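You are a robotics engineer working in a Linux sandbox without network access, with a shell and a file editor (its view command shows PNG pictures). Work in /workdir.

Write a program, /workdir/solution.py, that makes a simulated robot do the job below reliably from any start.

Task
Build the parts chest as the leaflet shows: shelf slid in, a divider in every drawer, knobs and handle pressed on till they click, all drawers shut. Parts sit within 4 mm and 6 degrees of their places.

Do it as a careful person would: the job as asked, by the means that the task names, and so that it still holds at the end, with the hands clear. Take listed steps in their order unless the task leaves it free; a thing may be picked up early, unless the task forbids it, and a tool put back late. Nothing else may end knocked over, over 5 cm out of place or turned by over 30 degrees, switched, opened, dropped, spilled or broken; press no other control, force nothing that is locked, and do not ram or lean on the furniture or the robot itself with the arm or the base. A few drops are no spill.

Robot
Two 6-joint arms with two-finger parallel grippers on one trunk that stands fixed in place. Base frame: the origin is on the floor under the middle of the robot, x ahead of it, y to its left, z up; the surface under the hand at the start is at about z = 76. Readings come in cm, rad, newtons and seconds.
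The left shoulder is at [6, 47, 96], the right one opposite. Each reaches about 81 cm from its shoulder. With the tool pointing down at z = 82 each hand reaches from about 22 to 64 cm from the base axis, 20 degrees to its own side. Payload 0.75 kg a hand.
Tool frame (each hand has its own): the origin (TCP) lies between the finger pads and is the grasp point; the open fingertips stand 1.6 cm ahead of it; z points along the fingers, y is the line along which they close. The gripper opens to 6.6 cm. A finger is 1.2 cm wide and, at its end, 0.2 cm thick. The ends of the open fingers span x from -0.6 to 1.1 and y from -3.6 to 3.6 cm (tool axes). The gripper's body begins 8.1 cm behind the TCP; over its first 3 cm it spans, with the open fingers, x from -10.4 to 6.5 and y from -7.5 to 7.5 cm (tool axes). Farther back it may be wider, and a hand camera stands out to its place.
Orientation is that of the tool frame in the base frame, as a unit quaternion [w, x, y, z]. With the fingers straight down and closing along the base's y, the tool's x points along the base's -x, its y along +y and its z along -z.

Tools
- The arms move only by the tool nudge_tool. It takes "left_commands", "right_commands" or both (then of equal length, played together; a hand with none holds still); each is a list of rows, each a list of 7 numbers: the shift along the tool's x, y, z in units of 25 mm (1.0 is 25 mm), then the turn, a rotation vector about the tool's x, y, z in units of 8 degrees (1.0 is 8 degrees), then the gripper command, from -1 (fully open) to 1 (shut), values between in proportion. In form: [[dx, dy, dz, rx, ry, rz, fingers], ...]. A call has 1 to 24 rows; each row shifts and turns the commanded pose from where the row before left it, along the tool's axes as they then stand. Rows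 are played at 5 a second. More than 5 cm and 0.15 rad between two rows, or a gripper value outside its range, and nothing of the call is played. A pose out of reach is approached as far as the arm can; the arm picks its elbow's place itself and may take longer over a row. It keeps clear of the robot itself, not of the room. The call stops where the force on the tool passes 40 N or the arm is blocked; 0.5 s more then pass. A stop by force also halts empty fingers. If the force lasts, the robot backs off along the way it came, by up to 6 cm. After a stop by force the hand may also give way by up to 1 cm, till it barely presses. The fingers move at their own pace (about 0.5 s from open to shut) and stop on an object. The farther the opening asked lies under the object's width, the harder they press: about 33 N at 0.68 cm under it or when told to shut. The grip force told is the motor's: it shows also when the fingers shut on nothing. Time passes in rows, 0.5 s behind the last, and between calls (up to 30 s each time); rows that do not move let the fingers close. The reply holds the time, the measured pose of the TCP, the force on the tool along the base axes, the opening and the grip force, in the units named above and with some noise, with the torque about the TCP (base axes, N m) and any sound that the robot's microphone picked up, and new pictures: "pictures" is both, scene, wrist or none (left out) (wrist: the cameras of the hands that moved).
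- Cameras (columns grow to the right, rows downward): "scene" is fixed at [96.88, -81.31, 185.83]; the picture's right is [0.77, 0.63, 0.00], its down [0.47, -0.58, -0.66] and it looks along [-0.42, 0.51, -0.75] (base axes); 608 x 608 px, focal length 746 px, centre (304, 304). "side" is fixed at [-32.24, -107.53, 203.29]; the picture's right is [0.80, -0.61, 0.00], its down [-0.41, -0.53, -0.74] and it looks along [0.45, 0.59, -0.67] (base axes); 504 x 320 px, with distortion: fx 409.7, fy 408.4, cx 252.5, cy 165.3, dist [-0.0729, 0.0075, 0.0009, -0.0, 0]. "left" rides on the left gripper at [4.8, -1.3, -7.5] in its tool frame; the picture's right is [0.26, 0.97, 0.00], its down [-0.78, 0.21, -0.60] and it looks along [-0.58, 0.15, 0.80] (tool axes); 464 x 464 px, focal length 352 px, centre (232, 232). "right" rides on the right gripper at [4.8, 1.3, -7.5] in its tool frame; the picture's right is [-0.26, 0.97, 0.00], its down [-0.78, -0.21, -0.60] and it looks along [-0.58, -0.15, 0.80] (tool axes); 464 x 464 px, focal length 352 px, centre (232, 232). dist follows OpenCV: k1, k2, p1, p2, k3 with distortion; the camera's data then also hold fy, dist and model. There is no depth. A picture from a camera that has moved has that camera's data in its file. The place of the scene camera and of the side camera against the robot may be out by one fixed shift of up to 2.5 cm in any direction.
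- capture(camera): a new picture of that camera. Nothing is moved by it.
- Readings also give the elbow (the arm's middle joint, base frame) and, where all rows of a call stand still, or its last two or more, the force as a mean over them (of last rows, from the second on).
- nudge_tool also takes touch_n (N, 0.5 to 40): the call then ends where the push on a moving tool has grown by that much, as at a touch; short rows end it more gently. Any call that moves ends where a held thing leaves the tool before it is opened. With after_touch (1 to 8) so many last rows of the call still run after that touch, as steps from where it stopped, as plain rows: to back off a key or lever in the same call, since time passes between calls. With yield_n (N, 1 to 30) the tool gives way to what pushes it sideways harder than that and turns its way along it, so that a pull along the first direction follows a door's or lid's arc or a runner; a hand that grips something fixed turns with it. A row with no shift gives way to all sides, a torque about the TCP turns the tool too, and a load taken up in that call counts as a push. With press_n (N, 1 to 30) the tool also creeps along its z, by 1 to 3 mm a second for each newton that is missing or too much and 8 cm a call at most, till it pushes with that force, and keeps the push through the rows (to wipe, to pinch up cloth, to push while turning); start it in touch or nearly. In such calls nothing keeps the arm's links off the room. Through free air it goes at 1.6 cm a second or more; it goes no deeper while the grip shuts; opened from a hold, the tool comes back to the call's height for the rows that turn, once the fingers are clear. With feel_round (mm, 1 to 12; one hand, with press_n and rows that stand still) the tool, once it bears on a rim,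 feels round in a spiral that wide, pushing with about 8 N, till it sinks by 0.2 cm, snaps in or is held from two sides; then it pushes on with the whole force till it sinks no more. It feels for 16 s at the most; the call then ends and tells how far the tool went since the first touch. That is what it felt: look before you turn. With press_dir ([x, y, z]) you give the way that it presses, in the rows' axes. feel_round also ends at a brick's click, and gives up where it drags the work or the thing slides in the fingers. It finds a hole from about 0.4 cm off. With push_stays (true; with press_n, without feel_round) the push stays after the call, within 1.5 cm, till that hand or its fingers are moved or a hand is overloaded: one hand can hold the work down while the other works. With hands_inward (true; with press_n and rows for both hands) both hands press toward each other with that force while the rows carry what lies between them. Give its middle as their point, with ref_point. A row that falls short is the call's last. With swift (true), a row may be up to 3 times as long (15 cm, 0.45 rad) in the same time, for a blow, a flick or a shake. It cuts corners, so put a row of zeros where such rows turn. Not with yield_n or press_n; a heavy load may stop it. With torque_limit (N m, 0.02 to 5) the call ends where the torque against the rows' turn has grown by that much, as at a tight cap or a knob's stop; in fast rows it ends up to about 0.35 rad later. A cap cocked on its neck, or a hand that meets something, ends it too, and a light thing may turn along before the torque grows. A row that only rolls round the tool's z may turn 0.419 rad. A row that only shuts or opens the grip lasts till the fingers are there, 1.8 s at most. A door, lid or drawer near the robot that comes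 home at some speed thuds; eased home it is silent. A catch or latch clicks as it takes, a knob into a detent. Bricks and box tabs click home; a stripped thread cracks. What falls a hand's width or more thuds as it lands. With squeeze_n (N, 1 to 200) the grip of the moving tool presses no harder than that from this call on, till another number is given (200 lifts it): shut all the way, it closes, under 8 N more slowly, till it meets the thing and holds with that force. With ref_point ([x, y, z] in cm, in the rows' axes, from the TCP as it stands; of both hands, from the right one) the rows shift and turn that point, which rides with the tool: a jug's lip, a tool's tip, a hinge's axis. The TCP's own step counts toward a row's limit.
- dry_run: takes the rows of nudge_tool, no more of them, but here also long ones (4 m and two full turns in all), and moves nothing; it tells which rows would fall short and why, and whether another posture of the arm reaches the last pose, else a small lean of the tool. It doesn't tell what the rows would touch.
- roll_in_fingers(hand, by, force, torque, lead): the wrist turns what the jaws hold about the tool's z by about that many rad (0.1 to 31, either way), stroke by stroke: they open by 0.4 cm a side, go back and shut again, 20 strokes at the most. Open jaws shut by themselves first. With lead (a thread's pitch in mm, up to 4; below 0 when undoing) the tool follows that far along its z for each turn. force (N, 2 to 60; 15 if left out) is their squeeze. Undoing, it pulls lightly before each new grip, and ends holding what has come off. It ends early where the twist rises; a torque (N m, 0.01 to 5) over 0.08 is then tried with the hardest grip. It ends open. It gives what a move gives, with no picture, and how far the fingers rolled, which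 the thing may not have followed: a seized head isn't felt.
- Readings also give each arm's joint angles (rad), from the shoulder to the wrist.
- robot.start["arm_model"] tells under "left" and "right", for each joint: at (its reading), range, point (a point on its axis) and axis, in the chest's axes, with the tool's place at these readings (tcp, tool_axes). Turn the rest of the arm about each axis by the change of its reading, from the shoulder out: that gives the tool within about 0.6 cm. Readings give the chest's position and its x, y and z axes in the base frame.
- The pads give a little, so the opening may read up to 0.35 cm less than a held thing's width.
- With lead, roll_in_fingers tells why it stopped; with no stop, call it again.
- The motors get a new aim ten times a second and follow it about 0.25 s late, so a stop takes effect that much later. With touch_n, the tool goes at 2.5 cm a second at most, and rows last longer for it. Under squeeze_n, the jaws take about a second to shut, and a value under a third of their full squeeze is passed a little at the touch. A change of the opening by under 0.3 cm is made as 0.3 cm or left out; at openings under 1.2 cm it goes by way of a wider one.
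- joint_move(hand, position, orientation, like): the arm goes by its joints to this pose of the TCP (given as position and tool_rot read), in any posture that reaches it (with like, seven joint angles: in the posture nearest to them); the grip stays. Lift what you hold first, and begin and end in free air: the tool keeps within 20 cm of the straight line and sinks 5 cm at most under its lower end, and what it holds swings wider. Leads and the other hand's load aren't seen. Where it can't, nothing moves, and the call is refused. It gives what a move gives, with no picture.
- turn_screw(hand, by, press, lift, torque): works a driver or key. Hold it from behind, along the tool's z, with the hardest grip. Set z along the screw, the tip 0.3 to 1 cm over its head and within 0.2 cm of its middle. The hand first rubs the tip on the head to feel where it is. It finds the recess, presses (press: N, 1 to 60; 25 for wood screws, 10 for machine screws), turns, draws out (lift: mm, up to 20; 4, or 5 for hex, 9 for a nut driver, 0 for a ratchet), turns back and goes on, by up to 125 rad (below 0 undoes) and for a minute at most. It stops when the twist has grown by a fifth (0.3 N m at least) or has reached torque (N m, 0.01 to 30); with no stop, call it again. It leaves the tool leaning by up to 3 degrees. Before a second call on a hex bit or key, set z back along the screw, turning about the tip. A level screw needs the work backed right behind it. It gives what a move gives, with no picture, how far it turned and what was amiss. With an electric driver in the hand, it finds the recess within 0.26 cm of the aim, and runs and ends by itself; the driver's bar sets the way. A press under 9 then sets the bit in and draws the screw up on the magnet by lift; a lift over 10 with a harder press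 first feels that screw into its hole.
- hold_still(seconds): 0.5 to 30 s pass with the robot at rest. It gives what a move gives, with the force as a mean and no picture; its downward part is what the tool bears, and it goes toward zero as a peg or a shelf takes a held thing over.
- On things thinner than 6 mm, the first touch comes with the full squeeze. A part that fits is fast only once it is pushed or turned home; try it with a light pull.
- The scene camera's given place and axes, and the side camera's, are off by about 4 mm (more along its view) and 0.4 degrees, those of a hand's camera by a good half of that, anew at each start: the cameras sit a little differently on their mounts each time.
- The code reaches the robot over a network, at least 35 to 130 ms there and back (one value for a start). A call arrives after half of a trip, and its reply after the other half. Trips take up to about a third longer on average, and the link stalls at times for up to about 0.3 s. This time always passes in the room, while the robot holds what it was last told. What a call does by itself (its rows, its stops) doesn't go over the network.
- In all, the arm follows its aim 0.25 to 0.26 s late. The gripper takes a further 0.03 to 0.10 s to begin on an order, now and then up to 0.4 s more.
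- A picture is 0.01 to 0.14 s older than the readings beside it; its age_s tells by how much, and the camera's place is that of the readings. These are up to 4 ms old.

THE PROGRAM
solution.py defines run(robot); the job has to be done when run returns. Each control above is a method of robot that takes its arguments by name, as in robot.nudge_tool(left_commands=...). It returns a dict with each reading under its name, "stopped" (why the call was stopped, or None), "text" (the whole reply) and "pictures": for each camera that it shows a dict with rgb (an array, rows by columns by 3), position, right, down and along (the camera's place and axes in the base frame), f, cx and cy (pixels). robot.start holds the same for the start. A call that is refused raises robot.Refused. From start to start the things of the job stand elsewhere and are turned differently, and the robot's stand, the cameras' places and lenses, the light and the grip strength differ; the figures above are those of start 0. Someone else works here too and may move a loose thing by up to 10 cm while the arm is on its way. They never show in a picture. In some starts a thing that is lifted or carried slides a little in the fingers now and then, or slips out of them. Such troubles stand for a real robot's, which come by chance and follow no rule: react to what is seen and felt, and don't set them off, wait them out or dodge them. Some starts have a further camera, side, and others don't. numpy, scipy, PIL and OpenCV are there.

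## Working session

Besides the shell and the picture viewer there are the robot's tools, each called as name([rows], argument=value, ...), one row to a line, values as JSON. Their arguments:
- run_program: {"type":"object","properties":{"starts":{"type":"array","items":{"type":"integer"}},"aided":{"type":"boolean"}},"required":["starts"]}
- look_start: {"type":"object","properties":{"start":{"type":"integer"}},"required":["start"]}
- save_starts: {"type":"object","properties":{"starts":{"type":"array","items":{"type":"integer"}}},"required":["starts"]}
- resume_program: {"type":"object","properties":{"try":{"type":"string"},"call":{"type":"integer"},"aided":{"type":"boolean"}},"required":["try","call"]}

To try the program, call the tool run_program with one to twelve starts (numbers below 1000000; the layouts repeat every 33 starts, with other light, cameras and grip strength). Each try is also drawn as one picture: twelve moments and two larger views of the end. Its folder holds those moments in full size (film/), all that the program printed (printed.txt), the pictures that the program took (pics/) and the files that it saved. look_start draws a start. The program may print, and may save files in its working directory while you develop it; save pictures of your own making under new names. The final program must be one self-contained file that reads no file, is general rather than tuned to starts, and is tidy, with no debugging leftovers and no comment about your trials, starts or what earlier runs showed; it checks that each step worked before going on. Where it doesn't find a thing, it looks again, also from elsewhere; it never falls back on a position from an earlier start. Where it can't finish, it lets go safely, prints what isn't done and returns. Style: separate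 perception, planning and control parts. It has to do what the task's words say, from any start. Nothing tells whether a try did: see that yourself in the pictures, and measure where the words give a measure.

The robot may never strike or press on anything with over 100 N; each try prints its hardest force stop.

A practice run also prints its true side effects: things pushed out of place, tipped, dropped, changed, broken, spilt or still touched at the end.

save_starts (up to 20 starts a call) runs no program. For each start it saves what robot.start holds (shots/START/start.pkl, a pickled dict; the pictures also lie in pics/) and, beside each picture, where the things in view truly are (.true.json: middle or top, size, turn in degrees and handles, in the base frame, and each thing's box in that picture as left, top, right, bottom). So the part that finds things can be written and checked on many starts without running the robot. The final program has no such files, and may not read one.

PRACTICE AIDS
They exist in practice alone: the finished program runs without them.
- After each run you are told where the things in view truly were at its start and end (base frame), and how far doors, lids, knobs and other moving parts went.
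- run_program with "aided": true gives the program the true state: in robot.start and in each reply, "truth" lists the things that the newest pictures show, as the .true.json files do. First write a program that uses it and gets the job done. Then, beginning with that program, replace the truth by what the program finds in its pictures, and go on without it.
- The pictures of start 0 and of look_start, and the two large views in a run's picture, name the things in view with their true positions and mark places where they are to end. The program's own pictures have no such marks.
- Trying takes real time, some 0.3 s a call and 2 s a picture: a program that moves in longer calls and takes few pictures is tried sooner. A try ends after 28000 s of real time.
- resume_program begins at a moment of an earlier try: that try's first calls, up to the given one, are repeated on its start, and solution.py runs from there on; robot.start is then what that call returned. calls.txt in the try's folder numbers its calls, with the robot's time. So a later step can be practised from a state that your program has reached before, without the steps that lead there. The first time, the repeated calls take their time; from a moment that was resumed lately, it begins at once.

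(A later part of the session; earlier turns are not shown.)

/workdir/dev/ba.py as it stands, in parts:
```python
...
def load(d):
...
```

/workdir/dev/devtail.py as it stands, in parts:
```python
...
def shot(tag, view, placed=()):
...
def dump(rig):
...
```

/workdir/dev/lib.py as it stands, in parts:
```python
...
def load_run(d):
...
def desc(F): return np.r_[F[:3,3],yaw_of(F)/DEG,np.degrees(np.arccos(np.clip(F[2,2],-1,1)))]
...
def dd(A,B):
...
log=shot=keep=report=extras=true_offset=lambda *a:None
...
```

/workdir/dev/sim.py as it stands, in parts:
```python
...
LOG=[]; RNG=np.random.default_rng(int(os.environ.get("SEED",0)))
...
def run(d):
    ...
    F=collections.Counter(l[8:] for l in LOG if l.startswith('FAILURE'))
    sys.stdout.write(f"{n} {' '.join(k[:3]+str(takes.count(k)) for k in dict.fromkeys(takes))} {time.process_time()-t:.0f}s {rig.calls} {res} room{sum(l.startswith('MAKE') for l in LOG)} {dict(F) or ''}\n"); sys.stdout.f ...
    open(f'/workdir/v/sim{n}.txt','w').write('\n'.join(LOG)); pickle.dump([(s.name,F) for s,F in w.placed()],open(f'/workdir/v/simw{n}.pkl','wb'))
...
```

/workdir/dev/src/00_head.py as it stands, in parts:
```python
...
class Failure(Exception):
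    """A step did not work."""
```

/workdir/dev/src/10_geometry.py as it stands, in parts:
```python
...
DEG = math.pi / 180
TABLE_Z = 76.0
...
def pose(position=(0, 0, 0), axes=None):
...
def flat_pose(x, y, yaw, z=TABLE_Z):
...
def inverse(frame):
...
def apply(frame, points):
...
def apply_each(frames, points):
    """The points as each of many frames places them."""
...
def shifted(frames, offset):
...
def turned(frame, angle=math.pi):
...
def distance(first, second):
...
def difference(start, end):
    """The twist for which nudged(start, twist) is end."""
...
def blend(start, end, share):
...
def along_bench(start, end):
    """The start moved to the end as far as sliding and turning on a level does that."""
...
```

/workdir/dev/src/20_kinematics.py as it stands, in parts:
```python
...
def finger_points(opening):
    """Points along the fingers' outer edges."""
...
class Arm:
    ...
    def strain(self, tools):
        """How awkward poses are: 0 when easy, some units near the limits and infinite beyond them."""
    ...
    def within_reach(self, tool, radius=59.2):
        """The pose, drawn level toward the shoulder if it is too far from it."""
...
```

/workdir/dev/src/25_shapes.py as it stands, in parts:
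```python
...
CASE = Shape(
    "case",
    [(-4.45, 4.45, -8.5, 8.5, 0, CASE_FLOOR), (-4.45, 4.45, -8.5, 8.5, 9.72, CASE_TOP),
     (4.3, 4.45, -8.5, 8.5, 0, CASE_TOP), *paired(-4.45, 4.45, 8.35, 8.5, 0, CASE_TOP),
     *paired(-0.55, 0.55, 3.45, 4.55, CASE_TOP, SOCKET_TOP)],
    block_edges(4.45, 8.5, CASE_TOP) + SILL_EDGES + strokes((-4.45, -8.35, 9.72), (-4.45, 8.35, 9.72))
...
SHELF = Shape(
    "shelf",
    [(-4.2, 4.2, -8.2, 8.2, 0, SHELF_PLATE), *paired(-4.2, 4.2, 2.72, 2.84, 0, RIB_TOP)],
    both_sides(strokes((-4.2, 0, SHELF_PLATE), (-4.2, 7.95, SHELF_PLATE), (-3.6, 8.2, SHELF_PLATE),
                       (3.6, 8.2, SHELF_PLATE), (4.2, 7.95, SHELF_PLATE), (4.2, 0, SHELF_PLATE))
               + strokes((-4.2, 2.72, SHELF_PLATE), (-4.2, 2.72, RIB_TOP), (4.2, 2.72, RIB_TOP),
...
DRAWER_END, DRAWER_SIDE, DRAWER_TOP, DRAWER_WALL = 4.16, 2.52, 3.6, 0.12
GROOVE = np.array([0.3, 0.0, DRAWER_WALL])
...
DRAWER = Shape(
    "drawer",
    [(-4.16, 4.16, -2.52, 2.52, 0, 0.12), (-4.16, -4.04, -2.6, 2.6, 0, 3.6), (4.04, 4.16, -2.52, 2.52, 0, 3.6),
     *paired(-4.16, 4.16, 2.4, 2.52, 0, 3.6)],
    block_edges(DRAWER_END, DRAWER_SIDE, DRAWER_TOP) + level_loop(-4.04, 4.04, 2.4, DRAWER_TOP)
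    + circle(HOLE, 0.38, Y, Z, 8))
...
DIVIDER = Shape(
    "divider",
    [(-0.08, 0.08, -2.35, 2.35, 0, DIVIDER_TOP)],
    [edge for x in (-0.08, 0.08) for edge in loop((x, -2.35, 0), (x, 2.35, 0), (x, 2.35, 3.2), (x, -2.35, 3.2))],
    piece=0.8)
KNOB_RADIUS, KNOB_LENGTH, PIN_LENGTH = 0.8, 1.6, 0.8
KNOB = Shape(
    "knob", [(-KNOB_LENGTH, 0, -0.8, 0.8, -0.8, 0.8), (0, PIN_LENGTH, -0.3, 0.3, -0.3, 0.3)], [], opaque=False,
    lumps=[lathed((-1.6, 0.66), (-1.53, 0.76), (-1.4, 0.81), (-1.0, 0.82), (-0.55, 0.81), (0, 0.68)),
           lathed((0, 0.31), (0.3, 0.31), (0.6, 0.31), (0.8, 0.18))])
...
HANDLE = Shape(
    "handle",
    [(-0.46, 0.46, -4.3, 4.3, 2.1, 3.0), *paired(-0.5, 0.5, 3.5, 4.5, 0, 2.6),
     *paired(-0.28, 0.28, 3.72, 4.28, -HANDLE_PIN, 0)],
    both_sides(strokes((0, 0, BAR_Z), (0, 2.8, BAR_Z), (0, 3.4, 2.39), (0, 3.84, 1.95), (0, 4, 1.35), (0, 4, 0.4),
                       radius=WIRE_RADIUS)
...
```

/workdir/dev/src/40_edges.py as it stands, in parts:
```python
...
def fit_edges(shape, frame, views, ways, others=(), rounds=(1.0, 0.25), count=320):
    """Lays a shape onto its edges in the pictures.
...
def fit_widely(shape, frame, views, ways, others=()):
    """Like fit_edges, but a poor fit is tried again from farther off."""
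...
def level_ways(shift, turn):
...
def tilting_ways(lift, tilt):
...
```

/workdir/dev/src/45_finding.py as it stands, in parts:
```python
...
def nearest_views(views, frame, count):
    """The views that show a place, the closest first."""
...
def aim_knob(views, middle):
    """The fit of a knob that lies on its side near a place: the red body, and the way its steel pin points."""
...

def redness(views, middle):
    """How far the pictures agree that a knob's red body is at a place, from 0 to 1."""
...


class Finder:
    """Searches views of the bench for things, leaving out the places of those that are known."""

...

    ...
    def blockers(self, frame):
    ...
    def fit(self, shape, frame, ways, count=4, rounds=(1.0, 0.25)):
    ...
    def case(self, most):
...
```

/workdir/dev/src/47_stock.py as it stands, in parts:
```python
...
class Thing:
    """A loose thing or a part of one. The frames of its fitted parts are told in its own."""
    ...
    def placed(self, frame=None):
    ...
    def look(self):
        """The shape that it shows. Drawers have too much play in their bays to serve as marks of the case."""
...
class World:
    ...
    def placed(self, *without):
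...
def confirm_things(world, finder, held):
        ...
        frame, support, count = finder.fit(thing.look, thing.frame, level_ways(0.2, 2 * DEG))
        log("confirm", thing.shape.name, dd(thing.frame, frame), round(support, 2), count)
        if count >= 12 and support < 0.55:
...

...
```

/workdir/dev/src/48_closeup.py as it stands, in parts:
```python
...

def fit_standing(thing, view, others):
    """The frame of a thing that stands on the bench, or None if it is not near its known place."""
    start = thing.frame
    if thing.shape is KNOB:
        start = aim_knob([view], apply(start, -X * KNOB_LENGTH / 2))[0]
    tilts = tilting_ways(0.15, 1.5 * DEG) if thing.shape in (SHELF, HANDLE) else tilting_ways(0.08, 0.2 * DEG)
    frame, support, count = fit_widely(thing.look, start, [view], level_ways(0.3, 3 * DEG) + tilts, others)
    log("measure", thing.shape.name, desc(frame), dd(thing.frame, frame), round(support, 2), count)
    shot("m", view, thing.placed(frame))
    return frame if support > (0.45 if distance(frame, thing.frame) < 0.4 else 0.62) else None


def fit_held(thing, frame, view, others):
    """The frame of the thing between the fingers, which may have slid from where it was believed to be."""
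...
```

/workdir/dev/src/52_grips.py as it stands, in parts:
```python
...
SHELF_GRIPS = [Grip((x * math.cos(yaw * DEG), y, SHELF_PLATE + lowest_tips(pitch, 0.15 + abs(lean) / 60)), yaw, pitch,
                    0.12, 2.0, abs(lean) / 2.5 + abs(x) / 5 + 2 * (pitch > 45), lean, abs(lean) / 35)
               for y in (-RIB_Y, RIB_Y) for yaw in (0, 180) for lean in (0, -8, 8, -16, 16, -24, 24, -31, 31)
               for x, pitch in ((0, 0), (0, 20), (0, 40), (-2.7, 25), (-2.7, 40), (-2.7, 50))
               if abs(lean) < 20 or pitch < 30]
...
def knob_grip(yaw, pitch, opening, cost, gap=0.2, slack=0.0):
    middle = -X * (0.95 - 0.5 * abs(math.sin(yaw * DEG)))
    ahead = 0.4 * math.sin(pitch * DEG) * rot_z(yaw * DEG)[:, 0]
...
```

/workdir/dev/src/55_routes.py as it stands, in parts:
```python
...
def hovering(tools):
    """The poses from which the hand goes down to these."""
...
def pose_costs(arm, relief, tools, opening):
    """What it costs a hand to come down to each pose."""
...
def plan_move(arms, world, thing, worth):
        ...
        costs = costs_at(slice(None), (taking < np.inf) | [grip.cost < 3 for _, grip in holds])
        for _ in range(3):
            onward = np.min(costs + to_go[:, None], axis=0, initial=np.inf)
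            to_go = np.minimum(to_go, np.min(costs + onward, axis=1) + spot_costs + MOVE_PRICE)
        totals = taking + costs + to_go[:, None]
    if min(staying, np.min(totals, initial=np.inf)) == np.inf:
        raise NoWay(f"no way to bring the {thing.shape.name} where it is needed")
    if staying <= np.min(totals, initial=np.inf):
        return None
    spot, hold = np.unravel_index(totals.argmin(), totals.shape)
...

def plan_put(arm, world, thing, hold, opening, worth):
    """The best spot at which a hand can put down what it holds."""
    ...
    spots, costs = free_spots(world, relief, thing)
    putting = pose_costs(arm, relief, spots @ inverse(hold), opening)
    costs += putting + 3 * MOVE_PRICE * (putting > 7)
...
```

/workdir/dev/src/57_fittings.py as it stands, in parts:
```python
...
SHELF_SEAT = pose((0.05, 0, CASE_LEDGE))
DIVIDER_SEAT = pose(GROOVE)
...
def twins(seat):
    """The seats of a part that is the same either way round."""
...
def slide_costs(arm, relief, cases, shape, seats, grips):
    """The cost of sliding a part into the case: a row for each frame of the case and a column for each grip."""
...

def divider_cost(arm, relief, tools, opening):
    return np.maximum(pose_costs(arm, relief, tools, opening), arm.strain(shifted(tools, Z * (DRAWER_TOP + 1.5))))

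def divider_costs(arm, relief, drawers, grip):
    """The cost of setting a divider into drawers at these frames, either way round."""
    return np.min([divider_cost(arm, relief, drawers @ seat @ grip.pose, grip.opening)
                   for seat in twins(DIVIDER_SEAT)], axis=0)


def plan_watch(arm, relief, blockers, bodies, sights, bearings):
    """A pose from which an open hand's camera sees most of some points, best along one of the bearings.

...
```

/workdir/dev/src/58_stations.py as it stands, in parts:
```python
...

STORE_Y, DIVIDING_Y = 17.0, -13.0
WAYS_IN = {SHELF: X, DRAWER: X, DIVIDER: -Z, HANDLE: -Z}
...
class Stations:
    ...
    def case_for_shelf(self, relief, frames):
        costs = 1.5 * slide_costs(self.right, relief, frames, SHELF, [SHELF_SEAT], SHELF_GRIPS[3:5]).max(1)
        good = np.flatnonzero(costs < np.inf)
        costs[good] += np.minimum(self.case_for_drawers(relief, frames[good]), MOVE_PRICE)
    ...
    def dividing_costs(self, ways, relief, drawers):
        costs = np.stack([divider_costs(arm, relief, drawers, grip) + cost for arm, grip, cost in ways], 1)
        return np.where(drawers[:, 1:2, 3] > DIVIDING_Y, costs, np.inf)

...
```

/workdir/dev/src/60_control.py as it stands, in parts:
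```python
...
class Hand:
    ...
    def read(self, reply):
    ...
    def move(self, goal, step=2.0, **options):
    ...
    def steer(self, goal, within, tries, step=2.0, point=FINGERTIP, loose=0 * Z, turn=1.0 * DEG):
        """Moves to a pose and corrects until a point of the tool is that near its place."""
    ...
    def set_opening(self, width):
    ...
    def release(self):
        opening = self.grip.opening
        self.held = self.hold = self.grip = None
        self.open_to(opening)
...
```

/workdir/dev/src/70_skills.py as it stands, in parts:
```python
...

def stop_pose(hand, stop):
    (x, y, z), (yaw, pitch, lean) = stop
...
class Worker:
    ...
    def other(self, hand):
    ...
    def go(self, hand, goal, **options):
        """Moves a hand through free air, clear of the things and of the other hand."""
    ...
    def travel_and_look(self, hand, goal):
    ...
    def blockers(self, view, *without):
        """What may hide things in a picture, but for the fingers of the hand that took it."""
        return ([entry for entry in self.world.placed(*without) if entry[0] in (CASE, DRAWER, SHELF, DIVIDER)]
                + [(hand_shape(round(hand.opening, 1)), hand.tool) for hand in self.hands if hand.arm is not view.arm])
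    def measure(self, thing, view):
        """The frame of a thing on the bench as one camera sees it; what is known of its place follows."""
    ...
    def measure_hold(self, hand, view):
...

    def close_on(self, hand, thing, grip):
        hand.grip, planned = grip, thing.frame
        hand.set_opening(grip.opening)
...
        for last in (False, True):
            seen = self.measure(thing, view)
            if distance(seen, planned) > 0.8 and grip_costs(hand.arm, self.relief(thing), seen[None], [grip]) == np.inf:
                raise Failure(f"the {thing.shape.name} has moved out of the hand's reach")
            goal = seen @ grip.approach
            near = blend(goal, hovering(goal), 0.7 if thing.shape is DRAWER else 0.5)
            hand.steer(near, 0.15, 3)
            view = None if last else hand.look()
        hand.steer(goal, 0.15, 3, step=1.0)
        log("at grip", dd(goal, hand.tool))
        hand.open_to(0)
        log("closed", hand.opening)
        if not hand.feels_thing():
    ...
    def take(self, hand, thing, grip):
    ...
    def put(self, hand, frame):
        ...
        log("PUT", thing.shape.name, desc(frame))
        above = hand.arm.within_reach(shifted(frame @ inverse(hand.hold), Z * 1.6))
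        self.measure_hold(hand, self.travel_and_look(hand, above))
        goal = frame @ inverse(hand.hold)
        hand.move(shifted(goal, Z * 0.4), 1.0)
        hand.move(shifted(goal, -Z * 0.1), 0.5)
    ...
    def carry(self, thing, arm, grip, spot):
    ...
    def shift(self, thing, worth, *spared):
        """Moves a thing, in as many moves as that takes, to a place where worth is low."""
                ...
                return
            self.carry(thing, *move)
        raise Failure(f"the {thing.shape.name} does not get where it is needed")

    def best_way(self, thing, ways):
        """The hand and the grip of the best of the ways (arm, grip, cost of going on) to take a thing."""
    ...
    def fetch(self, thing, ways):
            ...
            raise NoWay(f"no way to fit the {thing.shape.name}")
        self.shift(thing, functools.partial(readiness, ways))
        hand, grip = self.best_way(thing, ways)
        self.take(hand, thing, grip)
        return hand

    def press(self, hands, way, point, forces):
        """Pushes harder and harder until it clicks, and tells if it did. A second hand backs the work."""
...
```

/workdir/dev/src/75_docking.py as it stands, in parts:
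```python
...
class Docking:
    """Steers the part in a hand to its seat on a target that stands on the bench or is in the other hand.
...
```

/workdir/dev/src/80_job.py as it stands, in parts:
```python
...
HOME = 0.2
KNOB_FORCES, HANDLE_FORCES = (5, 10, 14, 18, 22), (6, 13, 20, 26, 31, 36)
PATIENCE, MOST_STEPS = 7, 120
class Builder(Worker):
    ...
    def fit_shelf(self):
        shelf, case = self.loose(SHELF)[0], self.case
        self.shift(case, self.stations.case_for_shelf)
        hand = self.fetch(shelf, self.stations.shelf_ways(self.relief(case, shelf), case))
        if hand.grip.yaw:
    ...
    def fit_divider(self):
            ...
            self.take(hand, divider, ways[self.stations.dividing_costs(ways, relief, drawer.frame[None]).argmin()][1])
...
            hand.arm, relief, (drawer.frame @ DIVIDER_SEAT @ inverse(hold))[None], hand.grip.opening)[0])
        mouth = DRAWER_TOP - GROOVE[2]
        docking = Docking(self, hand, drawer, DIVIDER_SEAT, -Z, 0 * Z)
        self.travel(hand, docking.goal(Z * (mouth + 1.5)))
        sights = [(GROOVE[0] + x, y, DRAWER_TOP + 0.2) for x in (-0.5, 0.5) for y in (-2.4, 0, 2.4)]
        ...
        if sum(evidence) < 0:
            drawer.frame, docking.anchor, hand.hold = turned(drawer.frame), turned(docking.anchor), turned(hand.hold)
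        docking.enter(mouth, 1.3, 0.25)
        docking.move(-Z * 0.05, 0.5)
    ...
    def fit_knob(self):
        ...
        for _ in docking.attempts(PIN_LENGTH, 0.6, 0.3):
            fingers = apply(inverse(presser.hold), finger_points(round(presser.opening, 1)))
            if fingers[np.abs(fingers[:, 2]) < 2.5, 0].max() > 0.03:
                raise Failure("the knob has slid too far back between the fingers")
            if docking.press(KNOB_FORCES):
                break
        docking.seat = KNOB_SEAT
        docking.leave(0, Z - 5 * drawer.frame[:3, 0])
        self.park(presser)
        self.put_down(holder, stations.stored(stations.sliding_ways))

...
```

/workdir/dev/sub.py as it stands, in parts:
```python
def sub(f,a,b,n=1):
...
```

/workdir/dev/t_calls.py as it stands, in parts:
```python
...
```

View /workdir/v/a.png

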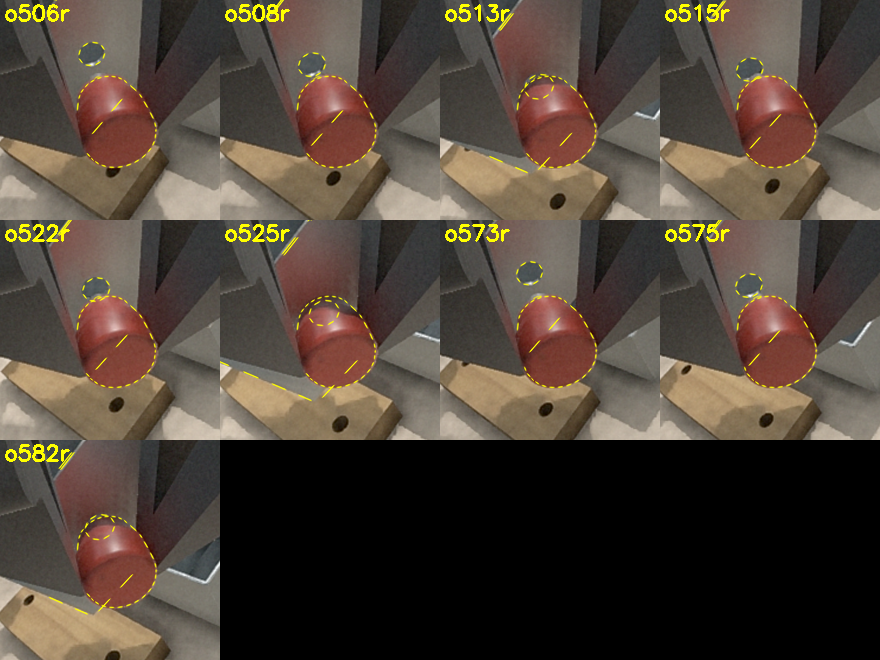

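```bash
cd /workdir/dev; grep -n "left the tool\|thud\|heard" ../runs/021_start4/calls.txt | head; python3 - <<'E'
from lib import *
D=pickle.load(open('../runs/021_start4/dump.pkl','rb'))
for i,(n,kw,r) in enumerate(D['calls']):
    h=[l[:70] for l in r['text'].splitlines() if 'heard' in l]
    if h or r['stopped']: print(i+1,h,(r['stopped'] or '')[:60])
E
./lg.sh 021_start4 1060 1285 1 | cut -c1-110 | sed 's/cpu.*//'; grep "found knob" ../runs/021_start4/log.txt | tail -4
```

```text
528 ['heard: snap'] 
695 ['heard: snap'] 
998 ['heard: snap'] 
1082 ['heard: thud, thud'] 
1063 = fitting a knob 
1063 TAKE knob right [-0.8 0 -0.41] 0 22 0.0 [53.04 -39.56 76.8 -4.97 0]
1077 FAILURE the fingers missed the knob fit_knob>fetch>take>close_on 
1107 = fitting a knob 
1107 TAKE knob right [-0.65 0 -0.22] 0 49 0.0 [58.76 -6.23 76.8 84.26 0]
1108 FAILURE the knob has moved out of the hand's reach fit_knob>fetch>shift>carry>take>close_on 
1138 = fitting a knob 
1138 TAKE knob right [-0.39 0.22 -0.28] 60 40 0.0 [59.43 -7.1 76.8 -7.45 0]
1139 FAILURE the knob has moved out of the hand's reach fit_knob>fetch>shift>carry>take>close_on 
1165 = fitting a knob 
1165 TAKE drawer left [0 0 1.4] 0 0 0.0 [43.62 44.13 76. 91.62 0]
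1172 PUT drawer [53.55 32. 76. 90 0]
1177 TAKE knob right [-0.69 0 -0.28] 0 40 0.0 [58.86 -6.27 76.8 77.96 0]
1179 FAILURE the knob has moved out of the hand's reach fit_knob>fetch>take>close_on 
1205 = fitting a knob 
1205 TAKE knob right [-0.65 -0.22 -0.28] 240 40 0.0 [59.59 -5.67 76.8 -171.73 0]
1217 PUT knob [53.55 -38. 76.8 60 0]
1222 TAKE knob right [-0.8 0 -0.41] 0 22 0.0 [55.36 -39.41 76.8 32.28 0]
1233 FAILURE the fingers missed the knob fit_knob>fetch>take>close_on 
1267 = fitting a knob 
1267 TAKE knob right [-0.8 0 -0.41] 0 22 0.0 [55.32 -39.53 76.8 23.13 0]
1281 FAILURE the fingers missed the knob fit_knob>fetch>take>close_on 
[800] found knob [ 55.5  -43.    76.8   98.11   0.  ] [  0.73   0.67   0.     0.     0.   108.92]
[847] found knob [ 51.97 -42.19  76.8   61.01   0.  ] [ 0.01 -0.03  0.    0.    0.    0.6 ]
[886] found knob [  55.74  -39.55   76.8  -139.78    0.  ] [   4.4     0.58    0.      0.      0.   -169.56]
[1137] found knob [ 60.46  -6.28  76.8  -96.22   0.  ] [  7.72  32.74   0.     0.     0.   -99.04]
```

```bash
cd /workdir/dev; ./lg.sh 021_start4 1063 1080 2 | cut -c1-110; python3 t_calls.py 021_start4 1076:1084 | cut -c1-130; python3 kv.py 021_start4 4 220 3.2 m@1064:1076,1108,1139,1179,1206:1212/knob
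```

```text
1063 = fitting a knob cpu65 w1094
1063 TAKE knob right [-0.8 0 -0.41] 0 22 0.0 [53.04 -39.56 76.8 -4.97 0]
1064 measure knob [52.73 -38.74 76.81 99.41 0.02] [-0.38 0.79 0.01 0.02 -0.02 104.37] 0.97 41
1069 measure knob [54.36 -39.36 76.77 2.82 0.01] [-0.88 -1.51 -0.03 0 -0.01 -96.59] 0.73 32
1077 closed 2.28
1077 FAILURE the fingers missed the knob fit_knob>fetch>take>close_on cpu66 w1101
1076 r 1 2094.2 [52.9, -39.98, 77.79] 2.44 1.5 [-1.9, 2.2, 3.8]  
1077 r 1 2095.0 [52.94, -39.98, 77.79] 2.28 29.8 [0.7, 1.9, 4.9]  
1078 r 1 2096.4 [52.92, -40.56, 77.7] 2.48 3.1 [0.8, -1.0, 2.4]  
1079 r 3 2097.6 [51.11, -40.8, 81.05] 2.48 3.0 [5.8, 0.2, -3.3]  
1080 l 2 2098.5 [30.37, 36.85, 103.83] 6.59 0.0 [-4.9, 1.2, -2.7]  
1081 r 10 2101.2 [29.9, -39.69, 104.04] 2.48 2.8 [-1.0, -0.8, -4.1]  
1082 l 24 2106.6 [45.45, 28.97, 94.75] 6.59 0.1 [1.4, 0.0, 3.3]  ['heard: thud, thud']
1082 r 24 2106.6 [39.23, -21.09, 105.92] 6.57 0.0 [-6.1, -5.4, -3.2]  ['heard: thud, thud']
1083 l 22 2111.5 [45.39, 28.94, 94.64] 6.59 0.1 [0.4, 0.5, 2.5]  
1083 r 22 2111.5 [36.68, -4.13, 100.69] 6.57 0.0 [-8.0, -12.1, -4.7]  
```

View /workdir/v/a.png

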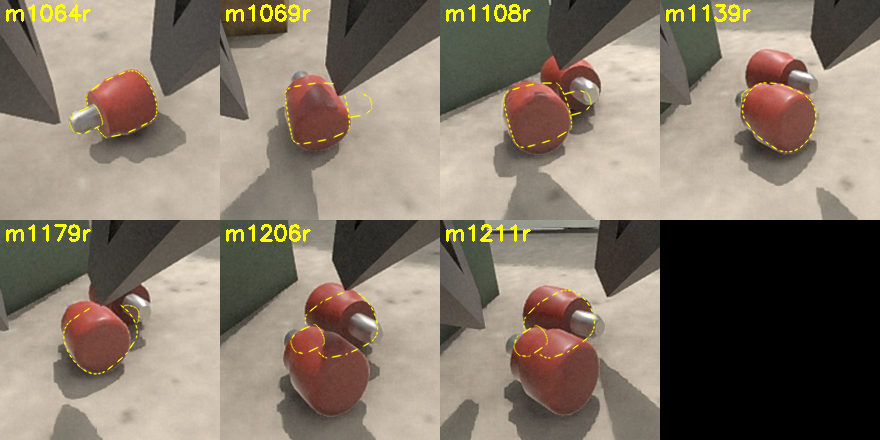

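```bash
cd /workdir/dev; python3 - <<'E'
from sub import sub
s=open('src/48_closeup.py').read()
a=s.index('def fit_standing'); b=s.index('def fit_held')
s=s[:a]+'''def fit_standing(thing, view, others):
    """The frame of a thing that stands on the bench, or None if it is not near its known place."""
    tilts = tilting_ways(0.15, 1.5 * DEG) if thing.shape in (SHELF, HANDLE) else tilting_ways(0.08, 0.2 * DEG)
    ways = level_ways(0.3, (6 if thing.shape is KNOB else 3) * DEG) + tilts
    frame, support, count = fit_widely(thing.look, thing.frame, [view], ways, others)
    if thing.shape is KNOB and support < 0.9:
        frame, support, count = refit_knob((frame, support, count), thing.frame, [view], ways, others)
    log("measure", thing.shape.name, desc(frame), dd(thing.frame, frame), round(support, 2), count)
    shot("m", view, thing.placed(frame))
    return frame if support > (0.45 if distance(frame, thing.frame) < 0.4 else 0.62) else None


'''+s[b:]
open('src/48_closeup.py','w').write(s)
sub('src/45_finding.py','''def redness(''','''def refit_knob(fit, frame, views, ways, others=()):
    """A poor fit of a knob, or a clearly better one in which it has turned or rolled from its frame."""
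    middle = frame @ pose(-X * KNOB_LENGTH / 2)
    starts = [turned(middle, yaw * DEG) @ pose(X * KNOB_LENGTH / 2) for yaw in range(30, 360, 30)]
    starts.append(aim_knob(views, middle[:3, 3])[0])
    best = max((fit_edges(KNOB, start, views, ways, others, count=160) for start in starts), key=lambda other: other[1])
    return best if best[1] > fit[1] + 0.06 else fit


def redness(''')
s=open('src/45_finding.py').read()
a=s.index('def redness'); b=s.index('class Finder')
open('src/45_finding.py','w').write(s[:a]+s[b:])
sub('src/47_stock.py','''        log("confirm",''','''        if thing.shape is KNOB and 0.55 < support < 0.85:
            frame, support, count = refit_knob((frame, support, count), frame, nearest_views(finder.views, frame, 3),
                                               level_ways(0.15, 7 * DEG), finder.blockers(frame))
        log("confirm",''')
sub('src/60_control.py','''        opening = self.grip.opening
''','''        opening = max(self.grip.opening, self.opening + 0.7)
''')
sub('src/70_skills.py','(CASE, DRAWER, SHELF, DIVIDER)]','(CASE, DRAWER, SHELF, DIVIDER, KNOB)]')
sub('src/70_skills.py','''def stop_pose(''','''class Moved(Failure):
    """A thing is found to stand otherwise than the plan supposed."""


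def stop_pose(''')
s=open('src/70_skills.py').read()
a=s.index('    def close_on('); b=s.index('        hand.steer(goal, 0.15, 3, step=1.0)')
s=s[:a]+'''    def close_on(self, hand, thing, grip):
        hand.grip, planned = grip, thing.frame
        hand.set_opening(grip.opening)
        view = self.travel_and_look(hand, hovering(planned @ grip.approach))
        for last in (False, True):
            seen = self.measure(thing, view)
            change = difference(planned, seen)
            if np.linalg.norm(change[:3]) > 1.2 or np.linalg.norm(change[3:]) > 12 * DEG:
                hand.move(hand.refuge)
                hand.grip = None
                raise Moved(f"the {thing.shape.name} has moved")
            goal = seen @ grip.approach
            near = blend(goal, hovering(goal), 0.7 if thing.shape is DRAWER else 0.5)
            hand.steer(near, 0.15, 3)
            view = None if last else hand.look()
'''+s[b:]
s=s.replace('''            self.carry(thing, *move)
        raise Failure''','''            with contextlib.suppress(Moved):
                self.carry(thing, *move)
        raise Failure''')
s=s.replace('''        self.shift(thing, functools.partial(readiness, ways))
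        hand, grip = self.best_way(thing, ways)
        self.take(hand, thing, grip)
        return hand
''','''        for _ in range(3):
            self.shift(thing, functools.partial(readiness, ways))
            hand, grip = self.best_way(thing, ways)
            with contextlib.suppress(Moved):
                self.take(hand, thing, grip)
                return hand
        raise Failure(f"the {thing.shape.name} keeps moving")
''')
s=s.replace('''        above = hand.arm.within_reach(shifted(frame @ inverse(hand.hold), Z * 1.6))
        self.measure_hold(hand, self.travel_and_look(hand, above))
        goal = frame @ inverse(hand.hold)
''','''        above = hand.arm.within_reach(shifted(setting_down(frame[None], hand.hold, hand.grip.opening)[0], Z * 1.6))
        self.measure_hold(hand, self.travel_and_look(hand, above))
        goal = setting_down(frame[None], hand.hold, hand.grip.opening)[0]
''')
open('src/70_skills.py','w').write(s)
sub('src/55_routes.py','''def plan_put(''','''def setting_down(frames, hold, opening):
    """Tool poses at which a held thing rests at these frames, or as near as the bench lets the fingers go."""
    tools = frames @ inverse(hold)
    lowest = apply_each(tools, finger_points(round(opening, 1)))[..., 2].min(1)
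    return shifted(tools, np.maximum(TABLE_Z + 0.03 - lowest, 0)[:, None] * Z)


def plan_put(''')
sub('src/55_routes.py','putting = pose_costs(arm, relief, spots @ inverse(hold), opening)','putting = pose_costs(arm, relief, setting_down(spots, hold, opening), opening)')
sub('src/52_grips.py','middle = -X * (0.95 - 0.5 * abs','middle = -X * (1.1 - 0.65 * abs')
sub('src/80_job.py','''            fingers = apply(inverse(presser.hold), finger_points(round(presser.opening, 1)))
            if fingers[np.abs(fingers[:, 2]) < 2.5, 0].max() > 0.03:
                raise Failure("the knob has slid too far back between the fingers")
            if docking.press(KNOB_FORCES):
                break
''','''            if docking.press(KNOB_FORCES):
                break
            fingers = apply(inverse(presser.hold), finger_points(round(presser.opening, 1)))
            if fingers[np.abs(fingers[:, 2]) < 2.5, 0].max() > 0:
                raise Failure("the knob has slid too far back between the fingers")
''')
sub('src/80_job.py','KNOB_FORCES, HANDLE_FORCES = (5, 10, 14, 18, 22)','KNOB_FORCES, HANDLE_FORCES = (5, 10, 14, 17, 20)')
# divider twins
s=open('src/57_fittings.py').read()
a=s.index('def divider_cost('); b=s.index('def plan_watch')
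s=s[:a]+'''def divider_costs(arm, relief, drawers, grip):
    """The cost of setting a divider into drawers at these frames: a column for each way round."""
    seated = [drawers @ seat @ grip.pose for seat in twins(DIVIDER_SEAT)]
    return np.stack([np.maximum(pose_costs(arm, relief, tools, grip.opening), arm.strain(shifted(tools, Z * (DRAWER_TOP + 2))))
                     for tools in seated], 1)


'''+s[b:]
open('src/57_fittings.py','w').write(s)
sub('src/58_stations.py','divider_costs(arm, relief, drawers, grip) + cost','divider_costs(arm, relief, drawers, grip).min(1) + cost')
sub('src/80_job.py','''        hand.hold = min(twins(hand.hold), key=lambda hold: divider_cost(
            hand.arm, relief, (drawer.frame @ DIVIDER_SEAT @ inverse(hold))[None], hand.grip.opening)[0])
        mouth = DRAWER_TOP - GROOVE[2]
        docking = Docking(self, hand, drawer, DIVIDER_SEAT, -Z, 0 * Z)
''','''        seat = twins(DIVIDER_SEAT)[divider_costs(hand.arm, relief, drawer.frame[None], hand.grip).argmin()]
        mouth = DRAWER_TOP - GROOVE[2]
        docking = Docking(self, hand, drawer, seat, -Z, 0 * Z)
''')
sub('src/80_job.py','''            drawer.frame, docking.anchor, hand.hold = turned(drawer.frame), turned(docking.anchor), turned(hand.hold)
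''','''            drawer.frame, docking.anchor, docking.seat = map(turned, (drawer.frame, docking.anchor, seat))
''')
sub('src/58_stations.py','''        costs = 1.5 * slide_costs(self.right, relief, frames, SHELF, [SHELF_SEAT], SHELF_GRIPS[3:5]).max(1)
''','''        """The left hand has to be able to look into the case's front."""
        costs = 1.5 * slide_costs(self.right, relief, frames, SHELF, [SHELF_SEAT], SHELF_GRIPS[3:5]).max(1)
        costs[(frames[:, 1, 3] < WATCHED_Y) | (frames[:, 1, 0] > 0.6)] = np.inf
''')
sub('src/58_stations.py','STORE_Y, DIVIDING_Y = 17.0, -13.0','STORE_Y, WATCHED_Y = 17.0, -15.0')
sub('src/58_stations.py','> DIVIDING_Y','> WATCHED_Y')
sub('src/80_job.py','''        shelf, case = self.loose(SHELF)[0], self.case
        self.shift(case,''','''        shelf, case = self.loose(SHELF)[0], self.case
        case.setbacks += 1
        self.shift(case,''')
sub('sim.py',"room{sum(l.startswith('MAKE') for l in LOG)}","room{sum(l.startswith('MAKE') for l in LOG)} {'{nowatch}' if sum(l.startswith('WATCH') for l in LOG)<8 else ''}")
E
cat > t_k2.py <<'E'
from lib import *
for run in ('021_start4','021_start1'):
    D,arms,V=load_run('../runs/'+run); L=[l for l in open(f'../runs/{run}/log.txt') if 'measure knob' in l or 'TAKE knob' in l or 'PUT knob' in l]; prev=None; out=[]
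    fits={V[t][k].call:V[t][k] for t,k,pl in D['fits'] if t=='m' and pl[0][0]=='knob'}
    for l in L:
        c=int(l[1:l.index(']')])
        if 'measure' not in l:
            x=np.array(l[l.rindex('[')+1:l.rindex(']')].split(),float); prev=flat_pose(x[0],x[1],x[3]*DEG,x[2]); out.append('|'); continue
        t=Thing(KNOB); t.frame=prev; S=[]; globals()['log']=None
        import lib; lib.log=lambda *a:S.append(a); F=lib.fit_standing(t,fits[c],[])
        out.append(f'{S[0][4]}'+(f'({c}:{S[0][3][5]:.0f})' if abs(S[0][3][5])>10 else '')); prev=along_bench(prev,F) if F is not None else prev
    print(' '.join(out))
E
python3 t_k2.py
```

```text
| 1.0 1.0 | 1.0 0.98 | 0.95 | 1.0 1.0 | 1.0 1.0 | 0.97 0.98 | 0.94 | 0.99 1.0 | 1.0(762:92) 1.0 | 0.98 0.99 | 0.94 | 0.99 1.0 | 1.0 1.0 | 0.98 0.98 | 0.93 | 1.0 1.0 | 0.98(952:98) 1.0 | 0.97 0.99 | 0.92 | 1.0 1.0 | 0.99(1064:105) 1.0 | 1.0 | 0.99(1139:83) | 0.97 | 0.84(1206:79) 0.87 | 0.81(1222:-29) | 0.99(1223:97) 1.0 | 0.98(1268:105) 1.0
| 0.97 1.0 | 1.0 1.0 | 1.0 1.0
```

```bash
cd /workdir/dev; cat simall.sh; wc -l src/*; (nohup ./simall.sh > /workdir/v/simall.out 2>&1 &)
```

```text
#!/bin/bash
# simall.sh RANGE1 RANGE2
timeout 1500 python3 sim.py ${1:-0:16} a > /tmp/s0 2>&1 &
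timeout 1500 python3 sim.py ${2:-16:33} b > /tmp/s1 2>&1; wait
cat /tmp/s0 /tmp/s1 | sed "s/no way to bring the/NB/g;s/ where it is needed//g;s/>make_room//g;s/'//g" | cut -c1-210
    17 src/00_head.py
   119 src/10_geometry.py
   125 src/20_kinematics.py
   183 src/25_shapes.py
   189 src/30_views.py
   198 src/40_edges.py
   264 src/45_finding.py
   120 src/47_stock.py
    40 src/48_closeup.py
    67 src/50_relief.py
    90 src/52_grips.py
   248 src/55_routes.py
   124 src/57_fittings.py
    96 src/58_stations.py
   202 src/60_control.py
   300 src/70_skills.py
   133 src/75_docking.py
   268 src/80_job.py
  2783 total
```

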